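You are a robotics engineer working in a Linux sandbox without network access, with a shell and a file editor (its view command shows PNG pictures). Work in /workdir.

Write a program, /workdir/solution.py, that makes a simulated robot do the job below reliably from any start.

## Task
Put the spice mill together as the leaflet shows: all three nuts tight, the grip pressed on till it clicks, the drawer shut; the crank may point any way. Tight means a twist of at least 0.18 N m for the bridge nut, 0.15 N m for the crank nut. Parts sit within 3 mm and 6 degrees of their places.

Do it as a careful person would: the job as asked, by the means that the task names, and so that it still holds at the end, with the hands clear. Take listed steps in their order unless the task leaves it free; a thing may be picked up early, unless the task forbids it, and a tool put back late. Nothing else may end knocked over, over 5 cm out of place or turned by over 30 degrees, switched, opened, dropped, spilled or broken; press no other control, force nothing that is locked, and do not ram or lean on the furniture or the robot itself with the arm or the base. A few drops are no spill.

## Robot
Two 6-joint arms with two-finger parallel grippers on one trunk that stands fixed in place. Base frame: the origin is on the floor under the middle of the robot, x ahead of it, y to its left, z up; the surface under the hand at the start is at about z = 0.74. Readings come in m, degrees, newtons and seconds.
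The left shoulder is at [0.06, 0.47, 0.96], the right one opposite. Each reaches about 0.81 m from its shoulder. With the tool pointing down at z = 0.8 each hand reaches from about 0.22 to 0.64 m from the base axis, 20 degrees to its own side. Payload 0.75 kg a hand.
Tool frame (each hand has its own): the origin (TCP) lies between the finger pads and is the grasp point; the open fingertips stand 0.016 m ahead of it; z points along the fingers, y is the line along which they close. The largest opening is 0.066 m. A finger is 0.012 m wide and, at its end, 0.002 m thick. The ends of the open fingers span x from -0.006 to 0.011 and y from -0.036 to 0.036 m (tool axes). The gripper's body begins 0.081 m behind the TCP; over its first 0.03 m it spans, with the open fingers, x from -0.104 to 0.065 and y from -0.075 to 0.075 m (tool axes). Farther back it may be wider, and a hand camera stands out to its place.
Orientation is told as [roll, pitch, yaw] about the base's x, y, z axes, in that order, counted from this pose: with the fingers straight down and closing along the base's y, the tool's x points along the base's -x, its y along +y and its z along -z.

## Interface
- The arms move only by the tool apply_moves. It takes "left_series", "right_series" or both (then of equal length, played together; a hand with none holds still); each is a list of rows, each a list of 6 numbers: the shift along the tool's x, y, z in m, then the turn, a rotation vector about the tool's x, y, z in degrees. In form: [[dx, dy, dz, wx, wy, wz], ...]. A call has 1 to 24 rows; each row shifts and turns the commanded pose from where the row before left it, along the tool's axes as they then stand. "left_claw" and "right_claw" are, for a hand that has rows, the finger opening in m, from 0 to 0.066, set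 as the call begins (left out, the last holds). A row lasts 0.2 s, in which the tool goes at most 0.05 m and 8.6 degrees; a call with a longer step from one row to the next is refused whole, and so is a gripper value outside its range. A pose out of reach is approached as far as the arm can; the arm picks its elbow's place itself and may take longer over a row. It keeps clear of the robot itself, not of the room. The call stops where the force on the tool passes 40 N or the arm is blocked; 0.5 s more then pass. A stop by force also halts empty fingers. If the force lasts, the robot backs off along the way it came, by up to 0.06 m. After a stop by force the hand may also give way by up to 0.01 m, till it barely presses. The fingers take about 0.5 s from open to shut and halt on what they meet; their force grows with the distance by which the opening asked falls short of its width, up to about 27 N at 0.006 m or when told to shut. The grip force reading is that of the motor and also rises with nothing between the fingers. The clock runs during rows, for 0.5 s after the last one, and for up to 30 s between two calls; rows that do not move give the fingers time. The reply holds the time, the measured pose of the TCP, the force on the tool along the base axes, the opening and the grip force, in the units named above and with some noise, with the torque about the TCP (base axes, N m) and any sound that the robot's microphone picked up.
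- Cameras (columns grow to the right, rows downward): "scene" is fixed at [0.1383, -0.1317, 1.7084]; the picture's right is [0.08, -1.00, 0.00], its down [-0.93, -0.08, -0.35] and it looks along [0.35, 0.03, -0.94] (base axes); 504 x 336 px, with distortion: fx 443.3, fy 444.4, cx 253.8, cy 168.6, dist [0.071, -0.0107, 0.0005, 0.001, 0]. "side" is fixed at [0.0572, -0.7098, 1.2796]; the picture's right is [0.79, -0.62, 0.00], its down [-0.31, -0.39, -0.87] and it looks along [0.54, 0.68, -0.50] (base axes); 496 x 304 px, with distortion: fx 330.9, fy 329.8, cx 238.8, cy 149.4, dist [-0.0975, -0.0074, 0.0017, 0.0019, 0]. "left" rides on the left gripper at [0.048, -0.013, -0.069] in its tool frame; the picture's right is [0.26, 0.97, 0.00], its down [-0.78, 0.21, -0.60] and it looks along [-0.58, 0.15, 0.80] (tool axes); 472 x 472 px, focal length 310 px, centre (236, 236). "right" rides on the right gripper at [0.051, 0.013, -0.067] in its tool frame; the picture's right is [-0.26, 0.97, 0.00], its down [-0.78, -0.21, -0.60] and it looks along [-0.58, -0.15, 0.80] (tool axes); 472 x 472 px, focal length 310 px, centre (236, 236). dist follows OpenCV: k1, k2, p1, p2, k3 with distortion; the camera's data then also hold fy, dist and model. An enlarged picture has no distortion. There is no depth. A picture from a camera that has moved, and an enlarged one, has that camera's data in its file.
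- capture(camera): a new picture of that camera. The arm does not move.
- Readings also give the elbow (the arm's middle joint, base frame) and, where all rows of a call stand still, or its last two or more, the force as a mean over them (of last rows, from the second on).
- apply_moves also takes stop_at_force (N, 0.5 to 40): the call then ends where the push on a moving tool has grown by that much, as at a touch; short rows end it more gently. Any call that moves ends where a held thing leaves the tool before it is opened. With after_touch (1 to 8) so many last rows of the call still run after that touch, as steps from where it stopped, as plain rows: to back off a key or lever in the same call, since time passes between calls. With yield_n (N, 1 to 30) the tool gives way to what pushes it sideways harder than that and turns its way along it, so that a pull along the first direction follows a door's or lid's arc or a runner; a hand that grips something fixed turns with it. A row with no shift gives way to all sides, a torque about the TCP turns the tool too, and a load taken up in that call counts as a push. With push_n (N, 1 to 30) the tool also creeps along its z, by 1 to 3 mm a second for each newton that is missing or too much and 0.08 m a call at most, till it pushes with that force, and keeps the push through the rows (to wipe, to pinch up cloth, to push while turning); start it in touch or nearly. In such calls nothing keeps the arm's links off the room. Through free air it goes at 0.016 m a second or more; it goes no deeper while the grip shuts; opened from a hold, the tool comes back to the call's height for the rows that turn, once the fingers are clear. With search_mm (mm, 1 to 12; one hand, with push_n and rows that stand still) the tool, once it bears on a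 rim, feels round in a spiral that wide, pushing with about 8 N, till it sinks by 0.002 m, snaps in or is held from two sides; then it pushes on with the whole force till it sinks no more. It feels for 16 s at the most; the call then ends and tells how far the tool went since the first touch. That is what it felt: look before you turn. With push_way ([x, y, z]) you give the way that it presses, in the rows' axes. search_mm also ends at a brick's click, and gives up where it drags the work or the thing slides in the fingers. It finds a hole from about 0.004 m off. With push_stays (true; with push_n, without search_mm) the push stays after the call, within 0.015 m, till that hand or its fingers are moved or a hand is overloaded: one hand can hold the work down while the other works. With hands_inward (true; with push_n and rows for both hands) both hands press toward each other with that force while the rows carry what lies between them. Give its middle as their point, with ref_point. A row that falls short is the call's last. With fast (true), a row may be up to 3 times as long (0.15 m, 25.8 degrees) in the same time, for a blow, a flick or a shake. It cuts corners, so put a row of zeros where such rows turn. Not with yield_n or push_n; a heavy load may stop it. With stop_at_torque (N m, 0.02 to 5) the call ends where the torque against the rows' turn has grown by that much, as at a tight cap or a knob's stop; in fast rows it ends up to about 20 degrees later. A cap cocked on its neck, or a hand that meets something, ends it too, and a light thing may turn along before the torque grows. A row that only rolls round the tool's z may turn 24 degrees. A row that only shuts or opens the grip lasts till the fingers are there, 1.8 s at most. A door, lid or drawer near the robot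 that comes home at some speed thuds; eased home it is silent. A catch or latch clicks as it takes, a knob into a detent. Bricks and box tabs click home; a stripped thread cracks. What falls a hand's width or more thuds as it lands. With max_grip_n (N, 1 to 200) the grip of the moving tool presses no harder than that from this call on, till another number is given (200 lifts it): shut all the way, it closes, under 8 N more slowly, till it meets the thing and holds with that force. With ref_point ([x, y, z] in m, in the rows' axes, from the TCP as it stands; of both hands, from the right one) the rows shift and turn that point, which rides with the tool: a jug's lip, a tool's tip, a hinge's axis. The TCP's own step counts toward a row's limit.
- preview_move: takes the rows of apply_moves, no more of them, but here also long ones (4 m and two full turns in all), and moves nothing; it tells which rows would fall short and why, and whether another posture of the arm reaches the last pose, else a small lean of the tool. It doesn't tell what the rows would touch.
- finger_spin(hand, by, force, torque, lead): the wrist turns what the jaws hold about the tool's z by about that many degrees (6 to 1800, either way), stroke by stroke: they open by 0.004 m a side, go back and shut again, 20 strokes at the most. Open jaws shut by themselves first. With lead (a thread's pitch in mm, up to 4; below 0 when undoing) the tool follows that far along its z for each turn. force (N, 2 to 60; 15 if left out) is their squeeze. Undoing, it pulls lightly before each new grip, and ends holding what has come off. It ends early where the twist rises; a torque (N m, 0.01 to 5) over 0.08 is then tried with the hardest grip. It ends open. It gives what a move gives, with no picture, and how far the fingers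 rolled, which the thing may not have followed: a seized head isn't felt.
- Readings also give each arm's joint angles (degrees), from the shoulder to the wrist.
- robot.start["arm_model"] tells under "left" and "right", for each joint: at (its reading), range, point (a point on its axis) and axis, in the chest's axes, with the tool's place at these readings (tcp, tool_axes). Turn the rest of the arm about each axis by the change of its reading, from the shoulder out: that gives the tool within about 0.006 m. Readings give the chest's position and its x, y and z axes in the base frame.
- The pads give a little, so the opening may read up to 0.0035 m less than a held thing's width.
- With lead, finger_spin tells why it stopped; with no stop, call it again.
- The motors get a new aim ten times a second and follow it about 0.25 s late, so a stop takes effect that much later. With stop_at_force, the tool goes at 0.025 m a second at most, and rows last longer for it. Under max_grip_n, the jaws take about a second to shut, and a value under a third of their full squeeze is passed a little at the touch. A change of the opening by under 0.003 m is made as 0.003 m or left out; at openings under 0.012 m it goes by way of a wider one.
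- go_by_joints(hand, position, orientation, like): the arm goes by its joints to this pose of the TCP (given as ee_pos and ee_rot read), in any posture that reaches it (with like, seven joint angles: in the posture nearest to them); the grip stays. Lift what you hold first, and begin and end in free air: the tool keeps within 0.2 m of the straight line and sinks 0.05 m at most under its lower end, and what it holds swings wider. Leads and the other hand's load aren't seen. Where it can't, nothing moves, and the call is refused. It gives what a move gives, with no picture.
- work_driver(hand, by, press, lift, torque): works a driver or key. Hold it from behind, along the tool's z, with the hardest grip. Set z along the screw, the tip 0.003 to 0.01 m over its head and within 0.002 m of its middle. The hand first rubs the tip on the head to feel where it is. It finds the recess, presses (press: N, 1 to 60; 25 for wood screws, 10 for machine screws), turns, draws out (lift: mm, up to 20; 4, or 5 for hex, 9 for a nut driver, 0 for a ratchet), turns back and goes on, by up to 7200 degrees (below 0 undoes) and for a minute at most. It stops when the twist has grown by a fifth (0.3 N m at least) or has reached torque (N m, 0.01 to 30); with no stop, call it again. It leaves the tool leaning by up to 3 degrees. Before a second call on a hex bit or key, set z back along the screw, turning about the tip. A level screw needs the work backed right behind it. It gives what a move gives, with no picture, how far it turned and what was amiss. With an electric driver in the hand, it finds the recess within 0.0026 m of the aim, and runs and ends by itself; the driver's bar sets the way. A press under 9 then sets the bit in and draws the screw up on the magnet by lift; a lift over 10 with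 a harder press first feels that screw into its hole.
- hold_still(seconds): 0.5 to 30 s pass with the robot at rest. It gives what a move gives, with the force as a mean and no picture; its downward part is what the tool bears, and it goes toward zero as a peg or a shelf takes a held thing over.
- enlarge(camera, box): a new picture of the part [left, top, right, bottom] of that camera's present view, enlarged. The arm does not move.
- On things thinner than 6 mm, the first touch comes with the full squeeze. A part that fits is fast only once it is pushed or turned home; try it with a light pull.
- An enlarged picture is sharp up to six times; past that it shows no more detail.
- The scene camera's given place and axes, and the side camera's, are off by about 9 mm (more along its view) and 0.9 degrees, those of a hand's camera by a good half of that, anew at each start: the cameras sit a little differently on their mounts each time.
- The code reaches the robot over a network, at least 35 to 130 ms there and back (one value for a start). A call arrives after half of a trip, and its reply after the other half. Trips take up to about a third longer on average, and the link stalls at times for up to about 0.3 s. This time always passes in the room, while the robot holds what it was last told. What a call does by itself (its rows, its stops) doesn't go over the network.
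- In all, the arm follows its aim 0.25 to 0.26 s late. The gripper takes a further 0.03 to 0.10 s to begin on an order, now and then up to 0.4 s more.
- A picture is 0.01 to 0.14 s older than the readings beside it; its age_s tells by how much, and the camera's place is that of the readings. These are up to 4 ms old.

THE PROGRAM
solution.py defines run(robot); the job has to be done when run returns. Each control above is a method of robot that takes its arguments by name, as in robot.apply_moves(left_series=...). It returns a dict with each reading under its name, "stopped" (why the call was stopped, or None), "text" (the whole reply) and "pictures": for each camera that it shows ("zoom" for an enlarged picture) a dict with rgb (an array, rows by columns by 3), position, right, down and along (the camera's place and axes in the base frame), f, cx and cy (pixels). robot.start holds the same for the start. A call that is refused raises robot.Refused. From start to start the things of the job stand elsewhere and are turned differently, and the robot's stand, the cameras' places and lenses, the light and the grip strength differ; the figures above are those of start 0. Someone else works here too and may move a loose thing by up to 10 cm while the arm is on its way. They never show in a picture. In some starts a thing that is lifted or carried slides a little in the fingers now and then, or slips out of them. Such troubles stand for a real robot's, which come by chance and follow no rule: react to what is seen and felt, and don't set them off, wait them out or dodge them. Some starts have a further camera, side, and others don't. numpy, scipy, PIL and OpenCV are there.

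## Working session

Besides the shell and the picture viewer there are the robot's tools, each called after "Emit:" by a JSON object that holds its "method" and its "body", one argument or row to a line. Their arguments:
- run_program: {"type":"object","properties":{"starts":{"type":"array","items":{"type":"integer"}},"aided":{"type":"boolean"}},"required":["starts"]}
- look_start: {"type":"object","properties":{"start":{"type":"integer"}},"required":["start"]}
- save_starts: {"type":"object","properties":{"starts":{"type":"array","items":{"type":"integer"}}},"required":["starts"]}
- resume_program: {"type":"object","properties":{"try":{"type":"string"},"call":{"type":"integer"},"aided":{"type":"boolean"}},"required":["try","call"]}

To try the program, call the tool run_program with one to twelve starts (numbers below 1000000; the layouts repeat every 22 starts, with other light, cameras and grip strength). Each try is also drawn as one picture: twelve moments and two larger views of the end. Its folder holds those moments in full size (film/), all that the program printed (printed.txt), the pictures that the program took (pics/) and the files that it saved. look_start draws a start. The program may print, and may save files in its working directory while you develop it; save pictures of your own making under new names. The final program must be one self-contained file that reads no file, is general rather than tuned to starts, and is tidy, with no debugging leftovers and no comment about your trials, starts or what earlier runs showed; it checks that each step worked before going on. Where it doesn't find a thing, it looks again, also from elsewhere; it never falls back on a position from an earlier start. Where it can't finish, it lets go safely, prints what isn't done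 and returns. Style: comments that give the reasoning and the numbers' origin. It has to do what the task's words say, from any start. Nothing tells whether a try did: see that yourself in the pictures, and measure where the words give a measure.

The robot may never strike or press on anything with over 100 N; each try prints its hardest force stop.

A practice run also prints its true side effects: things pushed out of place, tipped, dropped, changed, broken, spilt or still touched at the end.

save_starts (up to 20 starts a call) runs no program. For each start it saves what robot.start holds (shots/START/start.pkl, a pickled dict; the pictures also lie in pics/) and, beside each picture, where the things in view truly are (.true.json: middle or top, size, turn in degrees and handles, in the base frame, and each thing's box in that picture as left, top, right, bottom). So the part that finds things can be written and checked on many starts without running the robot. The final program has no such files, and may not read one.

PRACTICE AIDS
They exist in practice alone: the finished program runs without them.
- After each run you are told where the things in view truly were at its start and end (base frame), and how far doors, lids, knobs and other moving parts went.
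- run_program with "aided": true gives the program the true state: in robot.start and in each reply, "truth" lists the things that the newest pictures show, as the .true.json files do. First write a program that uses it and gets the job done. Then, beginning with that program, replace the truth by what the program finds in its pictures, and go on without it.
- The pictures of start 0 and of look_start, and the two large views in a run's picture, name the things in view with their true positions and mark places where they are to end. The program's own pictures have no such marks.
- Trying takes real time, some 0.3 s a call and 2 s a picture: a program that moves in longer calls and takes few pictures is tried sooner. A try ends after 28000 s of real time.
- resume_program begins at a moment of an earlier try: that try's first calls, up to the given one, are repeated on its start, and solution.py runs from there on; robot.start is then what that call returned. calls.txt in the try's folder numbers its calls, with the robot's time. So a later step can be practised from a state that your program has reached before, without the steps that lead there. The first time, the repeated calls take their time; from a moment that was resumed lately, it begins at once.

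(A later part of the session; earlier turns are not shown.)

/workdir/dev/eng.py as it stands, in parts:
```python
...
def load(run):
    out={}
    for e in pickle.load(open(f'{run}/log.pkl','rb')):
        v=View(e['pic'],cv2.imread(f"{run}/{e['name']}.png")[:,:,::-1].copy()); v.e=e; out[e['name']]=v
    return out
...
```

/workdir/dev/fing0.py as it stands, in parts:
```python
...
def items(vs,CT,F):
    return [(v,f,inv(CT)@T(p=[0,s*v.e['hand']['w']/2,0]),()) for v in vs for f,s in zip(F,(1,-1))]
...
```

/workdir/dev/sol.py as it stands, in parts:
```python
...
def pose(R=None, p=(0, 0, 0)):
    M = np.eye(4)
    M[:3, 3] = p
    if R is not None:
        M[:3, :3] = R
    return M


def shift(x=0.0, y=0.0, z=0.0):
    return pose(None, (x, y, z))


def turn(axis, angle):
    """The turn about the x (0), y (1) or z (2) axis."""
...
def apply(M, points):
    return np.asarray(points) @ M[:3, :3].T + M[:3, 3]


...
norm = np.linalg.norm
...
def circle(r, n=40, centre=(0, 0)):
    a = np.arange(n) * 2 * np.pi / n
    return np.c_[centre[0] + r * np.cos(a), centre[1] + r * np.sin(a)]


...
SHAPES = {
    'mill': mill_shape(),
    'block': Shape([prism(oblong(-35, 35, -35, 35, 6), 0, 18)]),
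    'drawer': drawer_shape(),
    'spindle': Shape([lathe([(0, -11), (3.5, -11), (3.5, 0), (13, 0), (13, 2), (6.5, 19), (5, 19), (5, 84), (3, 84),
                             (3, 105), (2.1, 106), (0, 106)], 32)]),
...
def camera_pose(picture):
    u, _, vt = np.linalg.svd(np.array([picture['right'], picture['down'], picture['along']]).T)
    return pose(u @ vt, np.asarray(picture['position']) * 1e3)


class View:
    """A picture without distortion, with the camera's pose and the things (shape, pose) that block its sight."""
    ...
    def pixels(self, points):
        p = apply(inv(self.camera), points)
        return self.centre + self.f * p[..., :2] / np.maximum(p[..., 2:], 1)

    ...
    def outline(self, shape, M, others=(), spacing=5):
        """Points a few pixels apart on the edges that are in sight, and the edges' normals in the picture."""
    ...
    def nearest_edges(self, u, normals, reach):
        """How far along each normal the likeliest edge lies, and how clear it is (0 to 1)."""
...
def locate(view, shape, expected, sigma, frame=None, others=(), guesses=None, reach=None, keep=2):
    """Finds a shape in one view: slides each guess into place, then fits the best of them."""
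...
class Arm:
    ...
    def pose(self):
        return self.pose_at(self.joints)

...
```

Emit:
{"method": "run_program", "body": {
  "starts": [0,1,2,3,4,5,6,8,9,10],
  "aided": true
}}

```text
start 0: the program ran to its end; ended at 20 s after 31 calls; force stops 0; side effects: none; picture: runs/012_start0/film.png
truly, at the start (base frame, m): spice drawer middle [0.489, 0.187, 0.756], turned 121.0 degrees; burr spindle middle [0.508, 0.016, 0.805], turned -104.0 degrees; ring burr middle [0.604, -0.128, 0.753], turned 87.0 degrees; copper hopper middle [0.29, -0.075, 0.757], turned 169.0 degrees; mill bridge middle [0.481, -0.279, 0.747], turned 179.0 degrees; mill crank middle [0.335, -0.318, 0.752], turned 172.0 degrees; bridge nut middle [0.603, -0.278, 0.748], turned -23.0 degrees; bridge nut middle [0.423, -0.005, 0.748], turned -66.0 degrees; crank nut middle [0.319, -0.226, 0.749], turned -112.0 degrees; crank grip middle [0.47, -0.332, 0.752], turned 180.0 degrees; spindle block middle [0.508, 0.016, 0.749], turned -104.0 degrees
truly, at the end (base frame, m): spice drawer middle [0.489, 0.187, 0.756], turned 121.0 degrees; burr spindle middle [0.508, 0.016, 0.805], turned -104.0 degrees; ring burr middle [0.604, -0.128, 0.753], turned 87.0 degrees; copper hopper middle [0.29, -0.075, 0.757], turned 169.0 degrees; mill bridge middle [0.481, -0.279, 0.747], turned 179.0 degrees; mill crank middle [0.335, -0.318, 0.752], turned 172.0 degrees; bridge nut middle [0.603, -0.278, 0.748], turned -23.0 degrees; bridge nut middle [0.423, -0.005, 0.748], turned -66.0 degrees; crank nut middle [0.319, -0.226, 0.749], turned -112.0 degrees; crank grip middle [0.47, -0.332, 0.752], turned 180.0 degrees; tank lid middle [0.272, 0.62, 0.753], turned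 -90.0 degrees; small oak shelf middle [0.389, 0.56, 0.747], turned -90.0 degrees; drip dish middle [0.287, 0.44, 0.748], turned -90.0 degrees; steel infuser middle [0.397, 0.41, 0.763], turned -90.0 degrees; water tank middle [0.527, 0.49, 0.791], turned -90.0 degrees; amber brewing glass middle [0.527, 0.57, 0.781], turned -90.0 degrees
(1154, 1773, 3) 10.601294040679932 [array([ 21.31, -19.17,  97.14,  -1.26,  99.86,   0.99]), array([-20.35, -19.64,  96.84,   0.62, 100.1 ,  -0.04])]
[0.96, 0.29] 21.688635110855103

start 1: the program ran to its end; ended at 16 s after 24 calls; force stops 0; side effects: none; picture: runs/012_start1/film.png
truly, at the start (base frame, m): spice drawer middle [0.336, 0.236, 0.756], turned -79.0 degrees; burr spindle middle [0.487, 0.167, 0.805], turned -69.0 degrees; ring burr middle [0.342, 0.135, 0.753], turned -93.0 degrees; copper hopper middle [0.629, 0.295, 0.757], turned -1.0 degrees; mill bridge middle [0.232, -0.13, 0.747], turned 91.0 degrees; mill crank middle [0.482, -0.087, 0.752], turned 174.0 degrees; bridge nut middle [0.418, -0.256, 0.748], turned 110.0 degrees; bridge nut middle [0.364, -0.071, 0.748], turned -103.0 degrees; crank nut middle [0.303, -0.078, 0.749], turned 134.0 degrees; crank grip middle [0.559, 0.013, 0.752], turned 128.0 degrees; spindle block middle [0.487, 0.167, 0.749], turned -69.0 degrees; leaflet middle [0.726, -0.056, 0.873], turned -87.0 degrees
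truly, at the end (base frame, m): spice drawer middle [0.336, 0.236, 0.756], turned -79.0 degrees; burr spindle middle [0.487, 0.167, 0.805], turned -69.0 degrees; ring burr middle [0.342, 0.135, 0.753], turned -93.0 degrees; copper hopper middle [0.629, 0.295, 0.757], turned -1.0 degrees; mill bridge middle [0.232, -0.13, 0.747], turned 91.0 degrees; mill crank middle [0.482, -0.087, 0.752], turned 174.0 degrees; bridge nut middle [0.418, -0.256, 0.748], turned 110.0 degrees; bridge nut middle [0.364, -0.071, 0.748], turned -103.0 degrees; crank nut middle [0.303, -0.078, 0.749], turned 134.0 degrees; crank grip middle [0.559, 0.013, 0.752], turned 128.0 degrees; steel infuser middle [0.397, 0.56, 0.763], turned -90.0 degrees; drip dish middle [0.287, 0.59, 0.748], turned -90.0 degrees; cacao vial middle [0.477, -0.67, 0.784], turned -69.0 degrees; water tank middle [0.527, 0.64, 0.791], turned -90.0 degrees; small oak shelf middle [0.389, 0.71, 0.747], turned -90.0 degrees; drip nozzle middle [0.521, 0.56, 0.768], turned -90.0 degrees
(849, 1337, 3) 6.042604446411133 [array([ 20.68, -19.35,  97.32,  -1.14,  99.44,   0.39]), array([-20.85, -19.23,  96.87,   0.86,  99.57,  -0.81])]
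[0.96, 0.99] 16.68447780609131

start 2: the program ran to its end; ended at 18 s after 35 calls; force stops 0; side effects: none; picture: runs/012_start2/film.png
truly, at the start (base frame, m): spice drawer middle [0.43, 0.13, 0.756], turned -1.0 degrees; burr spindle middle [0.65, 0.093, 0.805], turned -110.0 degrees; ring burr middle [0.428, 0.034, 0.753], turned -105.0 degrees; copper hopper middle [0.532, 0.274, 0.757], turned -27.0 degrees; mill bridge middle [0.584, -0.367, 0.747], turned 26.0 degrees; mill crank middle [0.445, -0.393, 0.752], turned 41.0 degrees; bridge nut middle [0.414, -0.096, 0.748], turned -99.0 degrees; bridge nut middle [0.667, -0.165, 0.748], turned 102.0 degrees; crank nut middle [0.45, -0.025, 0.749], turned -145.0 degrees; crank grip middle [0.478, -0.208, 0.752], turned -173.0 degrees
truly, at the end (base frame, m): spice drawer middle [0.43, 0.13, 0.756], turned -1.0 degrees; burr spindle middle [0.65, 0.093, 0.805], turned -110.0 degrees; ring burr middle [0.428, 0.034, 0.753], turned -105.0 degrees; copper hopper middle [0.532, 0.274, 0.757], turned -27.0 degrees; mill bridge middle [0.584, -0.367, 0.747], turned 26.0 degrees; mill crank middle [0.445, -0.393, 0.752], turned 41.0 degrees; bridge nut middle [0.414, -0.096, 0.748], turned -99.0 degrees; bridge nut middle [0.667, -0.165, 0.748], turned 102.0 degrees; crank nut middle [0.45, -0.025, 0.749], turned -145.0 degrees; crank grip middle [0.478, -0.208, 0.752], turned -173.0 degrees; drip dish middle [0.387, 0.49, 0.748], turned -90.0 degrees; tank lid middle [0.372, 0.67, 0.753], turned -90.0 degrees; small oak shelf middle [0.489, 0.61, 0.747], turned -90.0 degrees; steel infuser middle [0.497, 0.46, 0.763], turned -90.0 degrees
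(1239, 1682, 3) 10.968640804290771 [array([ 20.98, -19.36,  97.16,  -1.16,  99.81,   0.78]), array([-20.33, -19.74,  96.9 ,   0.83,  99.84,  -0.19])]
[0.94, 0.96] 19.182744026184082

start 3: the program ran to its end; ended at 18 s after 31 calls; force stops 0; side effects: none; picture: runs/012_start3/film.png
truly, at the start (base frame, m): spice drawer middle [0.536, 0.288, 0.756], turned 7.0 degrees; burr spindle middle [0.496, 0.01, 0.805], turned -52.0 degrees; ring burr middle [0.399, -0.066, 0.753], turned 110.0 degrees; copper hopper middle [0.365, 0.092, 0.757], turned 173.0 degrees; mill bridge middle [0.578, -0.244, 0.747], turned 19.0 degrees; mill crank middle [0.371, -0.19, 0.752], turned 77.0 degrees; bridge nut middle [0.52, -0.442, 0.748], turned 135.0 degrees; bridge nut middle [0.548, -0.346, 0.748], turned 171.0 degrees; crank nut middle [0.596, -0.311, 0.749], turned 102.0 degrees; crank grip middle [0.402, -0.362, 0.752], turned -99.0 degrees; spindle block middle [0.496, 0.01, 0.749], turned -52.0 degrees
truly, at the end (base frame, m): spice drawer middle [0.536, 0.288, 0.756], turned 7.0 degrees; burr spindle middle [0.496, 0.01, 0.805], turned -52.0 degrees; ring burr middle [0.399, -0.066, 0.753], turned 110.0 degrees; copper hopper middle [0.365, 0.092, 0.757], turned 173.0 degrees; mill bridge middle [0.578, -0.244, 0.747], turned 19.0 degrees; mill crank middle [0.371, -0.19, 0.752], turned 77.0 degrees; bridge nut middle [0.52, -0.442, 0.748], turned 135.0 degrees; bridge nut middle [0.548, -0.346, 0.748], turned 171.0 degrees; crank nut middle [0.596, -0.311, 0.749], turned 102.0 degrees; crank grip middle [0.402, -0.362, 0.752], turned -99.0 degrees; tank lid middle [0.372, 0.62, 0.753], turned -90.0 degrees; drip dish middle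 [0.387, 0.44, 0.748], turned -90.0 degrees; small oak shelf middle [0.489, 0.56, 0.747], turned -90.0 degrees; steel infuser middle [0.497, 0.41, 0.763], turned -90.0 degrees
(1165, 1627, 3) 9.589326858520508 [array([ 21.84, -19.62,  97.72,  -1.49,  99.74,   1.49]), array([-20.11, -19.28,  96.97,   0.81, 100.11,   0.14])]
[0.98, 0.97] 19.533734798431396

start 4: the program ran to its end; ended at 18 s after 35 calls; force stops 0; side effects: none; picture: runs/012_start4/film.png
truly, at the start (base frame, m): spice drawer middle [0.524, -0.171, 0.756], turned 22.0 degrees; burr spindle middle [0.697, 0.129, 0.805], turned -90.0 degrees; ring burr middle [0.487, 0.367, 0.753], turned -27.0 degrees; copper hopper middle [0.543, 0.259, 0.757], turned -71.0 degrees; mill bridge middle [0.638, -0.199, 0.747], turned -85.0 degrees; mill crank middle [0.469, 0.136, 0.752], turned 64.0 degrees; bridge nut middle [0.492, -0.322, 0.748], turned 177.0 degrees; bridge nut middle [0.559, -0.314, 0.748], turned 114.0 degrees; crank nut middle [0.44, -0.237, 0.749], turned 49.0 degrees; crank grip middle [0.397, -0.133, 0.752], turned 170.0 degrees; spindle block middle [0.697, 0.129, 0.749], turned -90.0 degrees
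truly, at the end (base frame, m): spice drawer middle [0.524, -0.171, 0.756], turned 22.0 degrees; burr spindle middle [0.697, 0.129, 0.805], turned -90.0 degrees; ring burr middle [0.487, 0.367, 0.753], turned -27.0 degrees; copper hopper middle [0.543, 0.259, 0.757], turned -71.0 degrees; mill bridge middle [0.638, -0.199, 0.747], turned -85.0 degrees; mill crank middle [0.469, 0.136, 0.752], turned 64.0 degrees; bridge nut middle [0.492, -0.322, 0.748], turned 177.0 degrees; bridge nut middle [0.559, -0.314, 0.748], turned 114.0 degrees; crank nut middle [0.44, -0.237, 0.749], turned 49.0 degrees; crank grip middle [0.397, -0.133, 0.752], turned 170.0 degrees; drip dish middle [0.387, 0.54, 0.748], turned -90.0 degrees; tank lid middle [0.372, 0.72, 0.753], turned -90.0 degrees; steel infuser middle [0.497, 0.51, 0.763], turned -90.0 degrees; small oak shelf middle [0.489, 0.66, 0.747], turned -90.0 degrees
(1294, 1808, 3) 11.07431960105896 [array([ 21.86, -19.64,  97.32,  -1.49,  99.65,   1.31]), array([-20.73, -19.26,  96.99,   0.96,  99.69,  -0.87])]
[0.96, 0.96] 19.911442041397095

start 5: the program ran to its end; ended at 18 s after 35 calls; force stops 0; side effects: none; picture: runs/012_start5/film.png
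truly, at the start (base frame, m): spice drawer middle [0.363, -0.047, 0.756], turned 73.0 degrees; burr spindle middle [0.61, 0.135, 0.805], turned -99.0 degrees; ring burr middle [0.327, 0.341, 0.753], turned -42.0 degrees; copper hopper middle [0.419, 0.289, 0.757], turned -82.0 degrees; mill bridge middle [0.51, -0.169, 0.747], turned 174.0 degrees; mill crank middle [0.38, 0.051, 0.752], turned -176.0 degrees; bridge nut middle [0.363, 0.127, 0.748], turned -114.0 degrees; bridge nut middle [0.512, -0.246, 0.748], turned -138.0 degrees; crank nut middle [0.404, -0.247, 0.749], turned -25.0 degrees; crank grip middle [0.697, -0.163, 0.752], turned -153.0 degrees; spindle block middle [0.61, 0.135, 0.749], turned -99.0 degrees
truly, at the end (base frame, m): spice drawer middle [0.363, -0.047, 0.756], turned 73.0 degrees; burr spindle middle [0.61, 0.135, 0.805], turned -99.0 degrees; ring burr middle [0.327, 0.341, 0.753], turned -42.0 degrees; copper hopper middle [0.419, 0.289, 0.757], turned -82.0 degrees; mill bridge middle [0.51, -0.169, 0.747], turned 174.0 degrees; mill crank middle [0.38, 0.051, 0.752], turned -176.0 degrees; bridge nut middle [0.363, 0.127, 0.748], turned -114.0 degrees; bridge nut middle [0.512, -0.246, 0.748], turned -138.0 degrees; crank nut middle [0.404, -0.247, 0.749], turned -25.0 degrees; crank grip middle [0.697, -0.163, 0.752], turned -153.0 degrees; drip dish middle [0.337, 0.59, 0.748], turned -90.0 degrees; steel infuser middle [0.447, 0.56, 0.763], turned -90.0 degrees; cacao vial middle [0.527, -0.67, 0.784], turned -69.0 degrees; small oak shelf middle [0.439, 0.71, 0.747], turned -90.0 degrees; tank lid middle [0.322, 0.77, 0.753], turned -90.0 degrees; water tank middle [0.577, 0.64, 0.791], turned -90.0 degrees
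(1270, 1563, 3) 10.16797661781311 [array([ 20.81, -19.27,  97.06,  -1.16,  99.63,   0.72]), array([-21.03, -19.31,  97.04,   1.07,  99.78,  -1.05])]
[0.98, 0.97] 18.07120656967163

start 6: the program ran to its end; ended at 19 s after 35 calls; force stops 0; side effects: none; picture: runs/012_start6/film.png
truly, at the start (base frame, m): spice drawer middle [0.348, 0.296, 0.756], turned -101.0 degrees; burr spindle middle [0.524, 0.118, 0.805], turned -76.0 degrees; ring burr middle [0.604, 0.204, 0.753], turned 17.0 degrees; copper hopper middle [0.337, 0.424, 0.757], turned -40.0 degrees; mill bridge middle [0.231, -0.139, 0.747], turned 108.0 degrees; mill crank middle [0.34, -0.276, 0.752], turned 85.0 degrees; bridge nut middle [0.411, 0.136, 0.748], turned -18.0 degrees; bridge nut middle [0.494, -0.058, 0.748], turned 139.0 degrees; crank nut middle [0.475, -0.121, 0.749], turned 23.0 degrees; crank grip middle [0.211, -0.004, 0.752], turned -165.0 degrees; spindle block middle [0.524, 0.118, 0.749], turned -76.0 degrees; leaflet middle [0.701, -0.076, 0.873], turned -96.0 degrees
truly, at the end (base frame, m): spice drawer middle [0.348, 0.296, 0.756], turned -101.0 degrees; burr spindle middle [0.524, 0.118, 0.805], turned -76.0 degrees; ring burr middle [0.604, 0.204, 0.753], turned 17.0 degrees; copper hopper middle [0.337, 0.424, 0.757], turned -40.0 degrees; mill bridge middle [0.231, -0.139, 0.747], turned 108.0 degrees; mill crank middle [0.34, -0.276, 0.752], turned 85.0 degrees; bridge nut middle [0.411, 0.136, 0.748], turned -18.0 degrees; bridge nut middle [0.494, -0.058, 0.748], turned 139.0 degrees; crank nut middle [0.475, -0.121, 0.749], turned 23.0 degrees; crank grip middle [0.211, -0.004, 0.752], turned -165.0 degrees; steel infuser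 middle [0.347, 0.56, 0.763], turned -90.0 degrees; drip dish middle [0.237, 0.59, 0.748], turned -90.0 degrees; cacao vial middle [0.427, -0.67, 0.784], turned -69.0 degrees; water tank middle [0.477, 0.64, 0.791], turned -90.0 degrees; drip nozzle middle [0.471, 0.56, 0.768], turned -90.0 degrees; small oak shelf middle [0.339, 0.71, 0.747], turned -90.0 degrees
(1251, 1459, 3) 10.477697134017944 [array([ 20.61, -19.38,  97.02,  -0.94, 100.07,   0.54]), array([-21.05, -19.31,  97.03,   1.37,  99.8 ,  -0.81])]
[0.94, 0.98] 17.9985191822052

start 8: the program ran to its end; ended at 20 s after 35 calls; force stops 0; side effects: none; picture: runs/012_start8/film.png
truly, at the start (base frame, m): spice drawer middle [0.391, 0.101, 0.756], turned -33.0 degrees; burr spindle middle [0.6, 0.162, 0.805], turned -66.0 degrees; ring burr middle [0.439, 0.233, 0.753], turned -159.0 degrees; copper hopper middle [0.558, 0.285, 0.757], turned 126.0 degrees; mill bridge middle [0.561, -0.208, 0.747], turned -147.0 degrees; mill crank middle [0.495, 0.125, 0.752], turned 82.0 degrees; bridge nut middle [0.414, -0.172, 0.748], turned 9.0 degrees; bridge nut middle [0.415, -0.334, 0.748], turned -96.0 degrees; crank nut middle [0.472, -0.228, 0.749], turned 13.0 degrees; crank grip middle [0.46, -0.067, 0.752], turned 105.0 degrees
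truly, at the end (base frame, m): spice drawer middle [0.391, 0.101, 0.756], turned -33.0 degrees; burr spindle middle [0.6, 0.162, 0.805], turned -66.0 degrees; ring burr middle [0.439, 0.233, 0.753], turned -159.0 degrees; copper hopper middle [0.558, 0.285, 0.757], turned 126.0 degrees; mill bridge middle [0.561, -0.208, 0.747], turned -147.0 degrees; mill crank middle [0.495, 0.125, 0.752], turned 82.0 degrees; bridge nut middle [0.414, -0.172, 0.748], turned 9.0 degrees; bridge nut middle [0.415, -0.334, 0.748], turned -96.0 degrees; crank nut middle [0.472, -0.228, 0.749], turned 13.0 degrees; crank grip middle [0.46, -0.067, 0.752], turned 105.0 degrees; drip dish middle [0.387, 0.54, 0.748], turned -90.0 degrees; tank lid middle [0.372, 0.72, 0.753], turned -90.0 degrees; steel infuser middle [0.497, 0.51, 0.763], turned -90.0 degrees; small oak shelf middle [0.488, 0.66, 0.747], turned -90.0 degrees
(1322, 1498, 3) 10.78058671951294 [array([ 21.07, -19.37,  97.27,  -1.17,  99.93,   1.07]), array([-20.97, -19.44,  96.82,   0.96,  99.84,  -0.71])]
[0.96, 0.96] 20.11955738067627

start 9: the program ran to its end; ended at 18 s after 27 calls; force stops 0; side effects: none; picture: runs/012_start9/film.png
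truly, at the start (base frame, m): spice drawer middle [0.352, 0.106, 0.756], turned 100.0 degrees; burr spindle middle [0.499, 0.277, 0.805], turned -103.0 degrees; ring burr middle [0.298, 0.246, 0.753], turned -163.0 degrees; copper hopper middle [0.479, 0.4, 0.757], turned -138.0 degrees; mill bridge middle [0.352, -0.193, 0.747], turned 40.0 degrees; mill crank middle [0.503, -0.181, 0.752], turned 138.0 degrees; bridge nut middle [0.427, -0.095, 0.748], turned -69.0 degrees; bridge nut middle [0.268, -0.071, 0.748], turned 22.0 degrees; crank nut middle [0.507, -0.082, 0.749], turned -9.0 degrees; crank grip middle [0.291, 0.023, 0.752], turned -125.0 degrees; spindle block middle [0.499, 0.277, 0.749], turned -103.0 degrees
truly, at the end (base frame, m): spice drawer middle [0.352, 0.106, 0.756], turned 100.0 degrees; burr spindle middle [0.499, 0.277, 0.805], turned -103.0 degrees; ring burr middle [0.298, 0.246, 0.753], turned -163.0 degrees; copper hopper middle [0.479, 0.4, 0.757], turned -138.0 degrees; mill bridge middle [0.352, -0.193, 0.747], turned 40.0 degrees; mill crank middle [0.503, -0.181, 0.752], turned 138.0 degrees; bridge nut middle [0.427, -0.095, 0.748], turned -69.0 degrees; bridge nut middle [0.268, -0.071, 0.748], turned 22.0 degrees; crank nut middle [0.507, -0.082, 0.749], turned -9.0 degrees; crank grip middle [0.291, 0.023, 0.752], turned -125.0 degrees; drip dish middle [0.337, 0.64, 0.748], turned -90.0 degrees; steel infuser middle [0.447, 0.61, 0.763], turned -90.0 degrees; cacao vial middle [0.527, -0.62, 0.784], turned -69.0 degrees; small oak shelf middle [0.439, 0.76, 0.747], turned -90.0 degrees; drip nozzle middle [0.571, 0.61, 0.768], turned -90.0 degrees
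(934, 1354, 3) 7.20195460319519 [array([ 20.98, -19.46,  97.2 ,  -0.86,  99.68,   0.83]), array([-21.31, -19.14,  96.94,   1.27,  99.93,  -1.09])]
[0.96, 0.95] 15.807995080947876

start 10: the program ran to its end; ended at 18 s after 35 calls; force stops 0; side effects: none; picture: runs/012_start10/film.png
truly, at the start (base frame, m): spice drawer middle [0.431, 0.15, 0.756], turned -125.0 degrees; burr spindle middle [0.638, 0.092, 0.805], turned -93.0 degrees; ring burr middle [0.434, -0.039, 0.753], turned 84.0 degrees; copper hopper middle [0.475, 0.329, 0.757], turned 111.0 degrees; mill bridge middle [0.662, -0.231, 0.747], turned -94.0 degrees; mill crank middle [0.452, -0.285, 0.752], turned 149.0 degrees; bridge nut middle [0.347, -0.055, 0.748], turned 14.0 degrees; bridge nut middle [0.542, -0.204, 0.748], turned 7.0 degrees; crank nut middle [0.492, -0.13, 0.749], turned -53.0 degrees; crank grip middle [0.337, -0.237, 0.752], turned 150.0 degrees; spindle block middle [0.638, 0.092, 0.749], turned -93.0 degrees
truly, at the end (base frame, m): spice drawer middle [0.431, 0.15, 0.756], turned -125.0 degrees; burr spindle middle [0.638, 0.092, 0.805], turned -93.0 degrees; ring burr middle [0.434, -0.039, 0.753], turned 84.0 degrees; copper hopper middle [0.475, 0.329, 0.757], turned 111.0 degrees; mill bridge middle [0.662, -0.231, 0.747], turned -94.0 degrees; mill crank middle [0.452, -0.285, 0.752], turned 149.0 degrees; bridge nut middle [0.347, -0.055, 0.748], turned 14.0 degrees; bridge nut middle [0.542, -0.204, 0.748], turned 7.0 degrees; crank nut middle [0.492, -0.13, 0.749], turned -53.0 degrees; crank grip middle [0.337, -0.237, 0.752], turned 150.0 degrees; drip dish middle [0.387, 0.54, 0.748], turned -90.0 degrees; steel infuser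 middle [0.497, 0.51, 0.763], turned -90.0 degrees; tank lid middle [0.372, 0.72, 0.753], turned -90.0 degrees; small oak shelf middle [0.489, 0.66, 0.747], turned -90.0 degrees
(1238, 1593, 3) 11.901246309280396 [array([ 20.84, -19.12,  96.84,  -0.95,  99.79,   0.77]), array([-20.63, -19.39,  97.09,   0.94, 100.01,  -0.56])]
[0.96, 0.96] 22.519840717315674
```

Emit:
{"method": "run_program", "body": {
  "starts": [11,12,13,14,15,16,17,18,19],
  "aided": true
}}

```text
start 11: the program ran to its end; ended at 18 s after 24 calls; force stops 0; side effects: none; picture: runs/013_start11/film.png
truly, at the start (base frame, m): spice drawer middle [0.427, 0.231, 0.756], turned -160.0 degrees; burr spindle middle [0.499, 0.047, 0.805], turned -88.0 degrees; ring burr middle [0.385, -0.002, 0.753], turned 84.0 degrees; copper hopper middle [0.607, 0.208, 0.757], turned -8.0 degrees; mill bridge middle [0.449, -0.424, 0.747], turned 7.0 degrees; mill crank middle [0.341, -0.132, 0.752], turned -178.0 degrees; bridge nut middle [0.293, 0.053, 0.748], turned -15.0 degrees; bridge nut middle [0.359, -0.225, 0.748], turned -91.0 degrees; crank nut middle [0.574, -0.201, 0.749], turned -43.0 degrees; crank grip middle [0.42, -0.074, 0.752], turned -16.0 degrees; spindle block middle [0.499, 0.047, 0.749], turned -88.0 degrees; leaflet middle [0.763, -0.179, 0.873], turned -91.0 degrees
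truly, at the end (base frame, m): spice drawer middle [0.427, 0.231, 0.756], turned -160.0 degrees; burr spindle middle [0.499, 0.047, 0.805], turned -88.0 degrees; ring burr middle [0.385, -0.002, 0.753], turned 84.0 degrees; copper hopper middle [0.607, 0.208, 0.757], turned -8.0 degrees; mill bridge middle [0.449, -0.424, 0.747], turned 7.0 degrees; mill crank middle [0.341, -0.132, 0.752], turned -178.0 degrees; bridge nut middle [0.293, 0.053, 0.748], turned -15.0 degrees; bridge nut middle [0.359, -0.225, 0.748], turned -91.0 degrees; crank nut middle [0.574, -0.201, 0.749], turned -43.0 degrees; crank grip middle [0.42, -0.074, 0.752], turned -16.0 degrees; drip dish middle [0.337, 0.49, 0.748], turned -90.0 degrees; tank lid middle [0.322, 0.67, 0.753], turned -90.0 degrees; small oak shelf middle [0.439, 0.61, 0.747], turned -90.0 degrees; steel infuser middle [0.447, 0.46, 0.763], turned -90.0 degrees; water tank middle [0.577, 0.54, 0.791], turned -90.0 degrees; amber brewing glass middle [0.577, 0.62, 0.781], turned -90.0 degrees
(904, 1402, 3) 5.735992670059204 [array([ 21.19, -19.43,  97.5 ,  -1.26,  99.75,   0.78]), array([-20.94, -19.05,  96.61,   0.95,  99.95,  -0.67])]
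[0.95, 0.95] 17.45778226852417

start 12: the program ran to its end; ended at 19 s after 27 calls; force stops 0; side effects: none; picture: runs/013_start12/film.png
truly, at the start (base frame, m): spice drawer middle [0.282, 0.049, 0.756], turned -34.0 degrees; burr spindle middle [0.494, 0.249, 0.805], turned -108.0 degrees; ring burr middle [0.321, 0.162, 0.753], turned 9.0 degrees; copper hopper middle [0.325, 0.361, 0.757], turned -82.0 degrees; mill bridge middle [0.407, -0.072, 0.747], turned 141.0 degrees; mill crank middle [0.446, 0.162, 0.752], turned -8.0 degrees; bridge nut middle [0.59, -0.345, 0.748], turned -151.0 degrees; bridge nut middle [0.429, -0.24, 0.748], turned -95.0 degrees; crank nut middle [0.663, -0.193, 0.749], turned -6.0 degrees; crank grip middle [0.631, 0.02, 0.752], turned -159.0 degrees; spindle block middle [0.494, 0.249, 0.749], turned -108.0 degrees
truly, at the end (base frame, m): spice drawer middle [0.282, 0.049, 0.756], turned -34.0 degrees; burr spindle middle [0.494, 0.249, 0.805], turned -108.0 degrees; ring burr middle [0.321, 0.162, 0.753], turned 9.0 degrees; copper hopper middle [0.325, 0.361, 0.757], turned -82.0 degrees; mill bridge middle [0.407, -0.072, 0.747], turned 141.0 degrees; mill crank middle [0.446, 0.162, 0.752], turned -8.0 degrees; bridge nut middle [0.59, -0.345, 0.748], turned -151.0 degrees; bridge nut middle [0.429, -0.24, 0.748], turned -95.0 degrees; crank nut middle [0.663, -0.193, 0.749], turned -6.0 degrees; crank grip middle [0.631, 0.02, 0.752], turned -159.0 degrees; drip dish middle [0.337, 0.59, 0.748], turned -90.0 degrees; steel infuser middle [0.447, 0.56, 0.763], turned -90.0 degrees; small oak shelf middle [0.438, 0.71, 0.747], turned -90.0 degrees; cacao vial middle [0.527, -0.67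, 0.784], turned -69.0 degrees; tank lid middle [0.322, 0.77, 0.753], turned -90.0 degrees; water tank middle [0.577, 0.64, 0.791], turned -90.0 degrees
(992, 1343, 3) 7.8283421993255615 [array([ 21.15, -19.35,  97.2 ,  -1.17,  99.46,   0.96]), array([-21.  , -19.44,  97.3 ,   0.85,  99.95,  -0.95])]
[0.96, 0.99] 22.080683708190918

start 13: the program ran to its end; ended at 19 s after 31 calls; force stops 0; side effects: none; picture: runs/013_start13/film.png
truly, at the start (base frame, m): spice drawer middle [0.341, -0.128, 0.756], turned -39.0 degrees; burr spindle middle [0.629, 0.074, 0.805], turned -82.0 degrees; ring burr middle [0.509, 0.185, 0.753], turned 153.0 degrees; copper hopper middle [0.471, 0.302, 0.757], turned -138.0 degrees; mill bridge middle [0.413, 0.011, 0.747], turned 78.0 degrees; mill crank middle [0.617, -0.451, 0.752], turned 64.0 degrees; bridge nut middle [0.509, -0.229, 0.748], turned 111.0 degrees; bridge nut middle [0.45, -0.436, 0.748], turned 89.0 degrees; crank nut middle [0.583, -0.295, 0.749], turned -42.0 degrees; crank grip middle [0.471, -0.295, 0.752], turned 136.0 degrees
truly, at the end (base frame, m): spice drawer middle [0.341, -0.128, 0.756], turned -39.0 degrees; burr spindle middle [0.629, 0.074, 0.805], turned -82.0 degrees; ring burr middle [0.509, 0.185, 0.753], turned 153.0 degrees; copper hopper middle [0.471, 0.302, 0.757], turned -138.0 degrees; mill bridge middle [0.413, 0.011, 0.747], turned 78.0 degrees; mill crank middle [0.617, -0.451, 0.752], turned 64.0 degrees; bridge nut middle [0.509, -0.229, 0.748], turned 111.0 degrees; bridge nut middle [0.45, -0.436, 0.748], turned 89.0 degrees; crank nut middle [0.583, -0.295, 0.749], turned -42.0 degrees; crank grip middle [0.471, -0.295, 0.752], turned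 136.0 degrees; tank lid middle [0.322, 0.62, 0.753], turned -90.0 degrees; drip dish middle [0.337, 0.44, 0.748], turned -90.0 degrees; small oak shelf middle [0.439, 0.56, 0.747], turned -90.0 degrees; steel infuser middle [0.447, 0.41, 0.763], turned -90.0 degrees; water tank middle [0.577, 0.49, 0.791], turned -90.0 degrees; amber brewing glass middle [0.577, 0.57, 0.781], turned -90.0 degrees
(1100, 1557, 3) 9.803572416305542 [array([ 21.33, -19.2 ,  97.75,  -1.37,  99.39,   1.31]), array([-20.36, -19.14,  96.94,   0.94,  99.71,  -0.5 ])]
[0.95, 0.96] 21.304848432540894

start 14: the program ran to its end; ended at 18 s after 27 calls; force stops 0; side effects: none; picture: runs/013_start14/film.png
truly, at the start (base frame, m): spice drawer middle [0.322, 0.294, 0.756], turned 159.0 degrees; burr spindle middle [0.455, 0.295, 0.805], turned -62.0 degrees; ring burr middle [0.619, 0.24, 0.753], turned 31.0 degrees; copper hopper middle [0.467, 0.441, 0.757], turned -157.0 degrees; mill bridge middle [0.571, -0.136, 0.747], turned -84.0 degrees; mill crank middle [0.257, 0.047, 0.752], turned -172.0 degrees; bridge nut middle [0.407, -0.201, 0.748], turned 82.0 degrees; bridge nut middle [0.48, -0.243, 0.748], turned -51.0 degrees; crank nut middle [0.287, -0.211, 0.749], turned 50.0 degrees; crank grip middle [0.628, 0.01, 0.752], turned -34.0 degrees; spindle block middle [0.455, 0.295, 0.749], turned -62.0 degrees
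truly, at the end (base frame, m): spice drawer middle [0.322, 0.294, 0.756], turned 159.0 degrees; burr spindle middle [0.455, 0.295, 0.805], turned -62.0 degrees; ring burr middle [0.619, 0.24, 0.753], turned 31.0 degrees; copper hopper middle [0.467, 0.441, 0.757], turned -157.0 degrees; mill bridge middle [0.571, -0.136, 0.747], turned -84.0 degrees; mill crank middle [0.257, 0.047, 0.752], turned -172.0 degrees; bridge nut middle [0.407, -0.201, 0.748], turned 82.0 degrees; bridge nut middle [0.48, -0.243, 0.748], turned -51.0 degrees; crank nut middle [0.287, -0.211, 0.749], turned 50.0 degrees; crank grip middle [0.628, 0.01, 0.752], turned -34.0 degrees; steel infuser middle [0.397, 0.61, 0.763], turned -90.0 degrees; drip dish middle [0.287, 0.64, 0.748], turned -90.0 degrees; cacao vial middle [0.477, -0.62, 0.784], turned -69.0 degrees; drip nozzle middle [0.521, 0.61, 0.768], turned -90.0 degrees; water tank middle [0.527, 0.69, 0.791], turned -90.0 degrees; small oak shelf middle [0.389, 0.76, 0.747], turned -90.0 degrees
(1222, 1257, 3) 7.782252073287964 [array([ 21.29, -19.11,  96.98,  -1.08,  99.56,   1.31]), array([-20.96, -19.08,  96.81,   1.16,  99.89,  -0.76])]
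[0.98, 0.96] 19.650712966918945

start 15: the program ran to its end; ended at 18 s after 30 calls; force stops 0; side effects: none; picture: runs/013_start15/film.png
truly, at the start (base frame, m): spice drawer middle [0.416, 0.085, 0.756], turned -15.0 degrees; burr spindle middle [0.617, 0.141, 0.805], turned -123.0 degrees; ring burr middle [0.383, 0.184, 0.753], turned 9.0 degrees; copper hopper middle [0.566, 0.336, 0.757], turned 129.0 degrees; mill bridge middle [0.393, -0.355, 0.747], turned 2.0 degrees; mill crank middle [0.477, 0.227, 0.752], turned 51.0 degrees; bridge nut middle [0.481, -0.212, 0.748], turned 140.0 degrees; bridge nut middle [0.536, -0.243, 0.748], turned -127.0 degrees; crank nut middle [0.604, -0.187, 0.749], turned -73.0 degrees; crank grip middle [0.617, -0.277, 0.752], turned -7.0 degrees; spindle block middle [0.617, 0.141, 0.749], turned -123.0 degrees
truly, at the end (base frame, m): spice drawer middle [0.416, 0.085, 0.756], turned -15.0 degrees; burr spindle middle [0.617, 0.141, 0.805], turned -123.0 degrees; ring burr middle [0.383, 0.184, 0.753], turned 9.0 degrees; copper hopper middle [0.566, 0.336, 0.757], turned 129.0 degrees; mill bridge middle [0.393, -0.355, 0.747], turned 2.0 degrees; mill crank middle [0.477, 0.227, 0.752], turned 51.0 degrees; bridge nut middle [0.481, -0.212, 0.748], turned 140.0 degrees; bridge nut middle [0.536, -0.243, 0.748], turned -127.0 degrees; crank nut middle [0.604, -0.187, 0.749], turned -73.0 degrees; crank grip middle [0.617, -0.277, 0.752], turned -7.0 degrees; drip dish middle [0.387, 0.54, 0.748], turned -90.0 degrees; steel infuser middle [0.497, 0.51, 0.763], turned -90.0 degrees; tank lid middle [0.372, 0.72, 0.753], turned -90.0 degrees; small oak shelf middle [0.488, 0.66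, 0.747], turned -90.0 degrees
(1331, 1435, 3) 9.349088430404663 [array([ 21.12, -19.3 ,  97.14,  -1.17,  99.68,   0.92]), array([-20.87, -19.3 ,  97.16,   1.15,  99.45,  -0.48])]
[0.97, 0.25] 21.970934629440308

start 16: the program ran to its end; ended at 19 s after 35 calls; force stops 0; side effects: none; picture: runs/013_start16/film.png
truly, at the start (base frame, m): spice drawer middle [0.392, -0.102, 0.756], turned 46.0 degrees; burr spindle middle [0.624, 0.225, 0.805], turned -71.0 degrees; ring burr middle [0.429, 0.21, 0.753], turned -149.0 degrees; copper hopper middle [0.396, 0.306, 0.757], turned -83.0 degrees; mill bridge middle [0.582, -0.13, 0.747], turned 59.0 degrees; mill crank middle [0.496, -0.291, 0.752], turned -116.0 degrees; bridge nut middle [0.334, 0.127, 0.748], turned -143.0 degrees; bridge nut middle [0.5, -0.137, 0.748], turned -68.0 degrees; crank nut middle [0.571, -0.289, 0.749], turned 66.0 degrees; crank grip middle [0.651, -0.144, 0.752], turned 167.0 degrees
truly, at the end (base frame, m): spice drawer middle [0.392, -0.102, 0.756], turned 46.0 degrees; burr spindle middle [0.624, 0.225, 0.805], turned -71.0 degrees; ring burr middle [0.429, 0.21, 0.753], turned -149.0 degrees; copper hopper middle [0.396, 0.306, 0.757], turned -83.0 degrees; mill bridge middle [0.582, -0.13, 0.747], turned 59.0 degrees; mill crank middle [0.496, -0.291, 0.752], turned -116.0 degrees; bridge nut middle [0.334, 0.127, 0.748], turned -143.0 degrees; bridge nut middle [0.5, -0.137, 0.748], turned -68.0 degrees; crank nut middle [0.571, -0.289, 0.749], turned 66.0 degrees; crank grip middle [0.651, -0.144, 0.752], turned 167.0 degrees; drip dish middle [0.337, 0.59, 0.748], turned -90.0 degrees; steel infuser middle [0.447, 0.56, 0.763],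 turned -90.0 degrees; small oak shelf middle [0.439, 0.71, 0.747], turned -90.0 degrees; cacao vial middle [0.527, -0.67, 0.784], turned -69.0 degrees; tank lid middle [0.322, 0.77, 0.753], turned -90.0 degrees; water tank middle [0.577, 0.64, 0.791], turned -90.0 degrees
(1322, 1590, 3) 12.29111099243164 [array([ 21.12, -19.2 ,  97.1 ,  -1.16,  99.92,   0.92]), array([-20.91, -19.6 ,  97.09,   0.86,  99.73,  -0.77])]
[0.98, 0.97] 23.622639417648315

start 17: the program ran to its end; ended at 17 s after 27 calls; force stops 0; side effects: none; picture: runs/013_start17/film.png
truly, at the start (base frame, m): spice drawer middle [0.325, 0.358, 0.756], turned -92.0 degrees; burr spindle middle [0.42, 0.256, 0.805], turned -56.0 degrees; ring burr middle [0.329, -0.006, 0.753], turned -39.0 degrees; copper hopper middle [0.329, 0.449, 0.757], turned -155.0 degrees; mill bridge middle [0.589, -0.172, 0.747], turned -11.0 degrees; mill crank middle [0.235, -0.059, 0.752], turned -79.0 degrees; bridge nut middle [0.318, -0.116, 0.748], turned 0.0 degrees; bridge nut middle [0.444, -0.078, 0.748], turned -12.0 degrees; crank nut middle [0.328, -0.317, 0.749], turned -19.0 degrees; crank grip middle [0.45, -0.283, 0.752], turned -114.0 degrees; spindle block middle [0.42, 0.256, 0.749], turned -56.0 degrees
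truly, at the end (base frame, m): spice drawer middle [0.325, 0.358, 0.756], turned -92.0 degrees; burr spindle middle [0.42, 0.256, 0.805], turned -56.0 degrees; ring burr middle [0.329, -0.006, 0.753], turned -39.0 degrees; copper hopper middle [0.329, 0.449, 0.757], turned -155.0 degrees; mill bridge middle [0.589, -0.172, 0.747], turned -11.0 degrees; mill crank middle [0.235, -0.059, 0.752], turned -79.0 degrees; bridge nut middle [0.318, -0.116, 0.748], turned 0.0 degrees; bridge nut middle [0.444, -0.078, 0.748], turned -12.0 degrees; crank nut middle [0.328, -0.317, 0.749], turned -19.0 degrees; crank grip middle [0.45, -0.283, 0.752], turned -114.0 degrees; steel infuser middle [0.397, 0.61, 0.763], turned -90.0 degrees; drip dish middle [0.287, 0.64, 0.748], turned -90.0 degrees; cacao vial middle [0.477, -0.62, 0.784], turned -69.0 degrees; drip nozzle middle [0.521, 0.61, 0.768], turned -90.0 degrees; water tank middle [0.527, 0.69, 0.791], turned -90.0 degrees; small oak shelf middle [0.388, 0.76, 0.747], turned -90.0 degrees
(912, 1667, 3) 8.074741840362549 [array([ 21.25, -19.33,  97.13,  -0.97,  99.52,   0.99]), array([-21.04, -19.29,  97.09,   1.05,  99.51,  -0.66])]
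[0.96, 0.97] 20.80789566040039

start 18: the program ran to its end; ended at 19 s after 30 calls; force stops 0; side effects: none; picture: runs/013_start18/film.png
truly, at the start (base frame, m): spice drawer middle [0.355, 0.111, 0.756], turned -99.0 degrees; burr spindle middle [0.502, 0.126, 0.805], turned -89.0 degrees; ring burr middle [0.386, 0.219, 0.753], turned 100.0 degrees; copper hopper middle [0.636, 0.3, 0.757], turned -142.0 degrees; mill bridge middle [0.497, -0.309, 0.747], turned 5.0 degrees; mill crank middle [0.45, -0.136, 0.752], turned 20.0 degrees; bridge nut middle [0.341, -0.347, 0.748], turned 18.0 degrees; bridge nut middle [0.362, -0.279, 0.748], turned -166.0 degrees; crank nut middle [0.357, -0.144, 0.749], turned -3.0 degrees; crank grip middle [0.462, 0.028, 0.752], turned -122.0 degrees; spindle block middle [0.502, 0.126, 0.749], turned -89.0 degrees
truly, at the end (base frame, m): spice drawer middle [0.355, 0.111, 0.756], turned -99.0 degrees; burr spindle middle [0.502, 0.126, 0.805], turned -89.0 degrees; ring burr middle [0.386, 0.219, 0.753], turned 100.0 degrees; copper hopper middle [0.636, 0.3, 0.757], turned -142.0 degrees; mill bridge middle [0.497, -0.309, 0.747], turned 5.0 degrees; mill crank middle [0.45, -0.136, 0.752], turned 20.0 degrees; bridge nut middle [0.341, -0.347, 0.748], turned 18.0 degrees; bridge nut middle [0.362, -0.279, 0.748], turned -166.0 degrees; crank nut middle [0.357, -0.144, 0.749], turned -3.0 degrees; crank grip middle [0.462, 0.028, 0.752], turned -122.0 degrees; drip dish middle [0.387, 0.54, 0.748], turned -90.0 degrees; tank lid middle [0.372, 0.72, 0.753], turned -90.0 degrees; steel infuser middle [0.497, 0.51, 0.763], turned -90.0 degrees; small oak shelf middle [0.488, 0.66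, 0.747], turned -90.0 degrees
(1244, 1128, 3) 10.328032493591309 [array([ 20.96, -19.17,  97.31,  -1.25,  99.57,   0.55]), array([-20.86, -19.36,  97.13,   1.06,  99.85,  -0.78])]
[0.94, 0.95] 24.055225133895874

start 19: the program ran to its end; ended at 19 s after 24 calls; force stops 0; side effects: none; picture: runs/013_start19/film.png
truly, at the start (base frame, m): spice drawer middle [0.273, 0.079, 0.756], turned -177.0 degrees; burr spindle middle [0.508, 0.195, 0.805], turned -84.0 degrees; ring burr middle [0.388, 0.418, 0.753], turned -80.0 degrees; copper hopper middle [0.53, 0.331, 0.757], turned 151.0 degrees; mill bridge middle [0.275, -0.3, 0.747], turned 13.0 degrees; mill crank middle [0.443, -0.194, 0.752], turned 170.0 degrees; bridge nut middle [0.498, -0.089, 0.748], turned 46.0 degrees; bridge nut middle [0.27, -0.368, 0.748], turned 89.0 degrees; crank nut middle [0.339, -0.137, 0.749], turned 132.0 degrees; crank grip middle [0.525, -0.372, 0.752], turned -82.0 degrees; spindle block middle [0.508, 0.195, 0.749], turned -84.0 degrees; leaflet middle [0.709, -0.009, 0.873], turned -88.0 degrees
truly, at the end (base frame, m): spice drawer middle [0.273, 0.079, 0.756], turned -177.0 degrees; burr spindle middle [0.508, 0.195, 0.805], turned -84.0 degrees; ring burr middle [0.388, 0.418, 0.753], turned -80.0 degrees; copper hopper middle [0.53, 0.331, 0.757], turned 151.0 degrees; mill bridge middle [0.275, -0.3, 0.747], turned 13.0 degrees; mill crank middle [0.443, -0.194, 0.752], turned 170.0 degrees; bridge nut middle [0.498, -0.089, 0.748], turned 46.0 degrees; bridge nut middle [0.27, -0.368, 0.748], turned 89.0 degrees; crank nut middle [0.339, -0.137, 0.749], turned 132.0 degrees; crank grip middle [0.525, -0.372, 0.752], turned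 -82.0 degrees; steel infuser middle [0.347, 0.56, 0.763], turned -90.0 degrees; drip dish middle [0.237, 0.59, 0.748], turned -90.0 degrees; cacao vial middle [0.427, -0.67, 0.784], turned -69.0 degrees; water tank middle [0.477, 0.64, 0.791], turned -90.0 degrees; drip nozzle middle [0.471, 0.56, 0.768], turned -90.0 degrees; small oak shelf middle [0.339, 0.71, 0.747], turned -90.0 degrees
(927, 1337, 3) 6.218592882156372 [array([ 21.2 , -19.22,  97.43,  -1.17,  99.11,   1.02]), array([-21.41, -19.47,  97.5 ,   1.28,  99.29,  -1.1 ])]
[0.92, 0.98] 19.895796060562134
```

```bash
cd /workdir
cat > dev/od.py <<'E'
import sys,glob,pickle; sys.path.insert(0,'/workdir/dev')
from sol import *
np.set_printoptions(precision=2,suppress=True,linewidth=200)
LAY=pickle.load(open('/workdir/dev/layouts.pkl','rb'))
NAMES={'spice drawer':'drawer','burr spindle':'spindle','ring burr':'ring','copper hopper':'hopper','mill bridge':'bridge','mill crank':'crank','bridge nut':'nut','crank nut':'cap','crank grip':'grip','spindle block':'block'}
def truth_pose(t):
    k=NAMES[t['name']]; c=np.array(t['centre'])*1e3; M=shift(c[0],c[1],740)@turn(2,t['yaw'])
    if k=='drawer': M=M@turn(2,90)@shift(9)
    if k=='crank': M=M@shift(-34)
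    if k=='spindle': M=M@shift(z=18)
    if k=='grip': M=M@shift(z=12)@turn(1,75)@shift(z=-16.5)
    return k,M
def over(i):
    p,t,raw=pickle.load(open(glob.glob(f'/workdir/runs/01[123]_start{i}/over.pkl')[0],'rb'))
    t=t['things'] if isinstance(t,dict) else t
    m=LAY[i]['mill']
    return p,[('mill',shift(m[0],m[1],740))]+[truth_pose(x) for x in t if x['name'] in NAMES]
def draw(view,items,im=None,sc=1):
    im=cv2.resize(view.rgb[:,:,::-1],None,fx=sc,fy=sc,interpolation=cv2.INTER_CUBIC) if im is None else im
    for shape,M,*oth in items:
        P,n=view.outline(shape,M,oth[0] if oth else (),4)
        if len(P)==0: continue
        u=view.pixels(P); off,w=view.nearest_edges(u,n,2)
        for p,o,k in zip(u,off,w): cv2.circle(im,tuple(np.int32(((p+0.5)*sc-0.5)*8)),6,(0,255,0) if abs(o)<1 and k>0.3 else (255,0,255),-1,cv2.LINE_AA,3)
    return im
def sheet(ims,cols,out,sc=1):
    ims=[cv2.resize(i,None,fx=sc,fy=sc,interpolation=cv2.INTER_AREA) for i in ims]
    h=max(i.shape[0] for i in ims); w=max(i.shape[1] for i in ims); M=np.zeros(((len(ims)+cols-1)//cols*h,cols*w,3),np.uint8)
    for k,i in enumerate(ims): r,c=divmod(k,cols); M[r*h:r*h+i.shape[0],c*w:c*w+i.shape[1]]=i
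    cv2.imwrite(out,M)
E
cat > /tmp/c.py <<'E'
from od import *
ims=[]; C={}
for i in range(20):
    p,th=over(i); v=View(p,camera_pose(p))
    m=th[0][1][:3,3]
    X,Y=np.meshgrid(np.arange(780,150,-2.),np.arange(520,-520,-2.),indexing='ij')
    u=v.pixels(np.stack([X,Y,0*X+740],-1)).astype(np.float32); o=cv2.remap(v.image,u[...,0],u[...,1],cv2.INTER_LINEAR)
    ims.append(o.astype(np.uint8)[:,:,::-1])
    mat=np.median(o[(abs(X-450)<150)&(abs(Y)<350)],0); C.setdefault('mat',[]).append(np.r_[mat,0,0])
    for k,M in th:
        if k=='spindle': continue
        g=[M@turn(2,0)] if k!='grip' else [shift(*M[:3,3])@turn(2,a)@shift(*-M[:3,3])@M for a in range(0,360,20)]
        f=locate(v,SHAPES[k],M,(15,15,8,1,1,5 if k!='grip' else 200),guesses=g,reach=35)
        mask=np.zeros(v.rgb.shape[:2],np.uint8)
        for t in v.pixels(apply(f.pose,SHAPES[k].points))[SHAPES[k].triangles]: cv2.fillConvexPoly(mask,np.int32(t.round()),1)
        c=np.median(v.image[cv2.erode(mask,np.ones((3,3)))>0],0); l=np.log((c+4)/(mat+4))
        C.setdefault(k,[]).append([l[0]-l[1],l[2]-l[1],l.mean(),f.score,norm((f.pose-M)[:2,3])])
for k,a in C.items(): a=np.array(a); print(k,len(a),'\n  med',np.median(a,0),'min',a.min(0),'max',a.max(0))
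sheet(ims,4,'/tmp/m.png',0.8)
E
PYTHONPATH=dev python /tmp/c.py
```

```text
Traceback (most recent call last):
  File "/tmp/c.py", line 1, in <module>
    from od import *
  File "/workdir/dev/od.py", line 2, in <module>
    from sol import *
  File "/workdir/dev/sol.py", line 8, in <module>
    import cv2
ModuleNotFoundError: No module named 'cv2'
```

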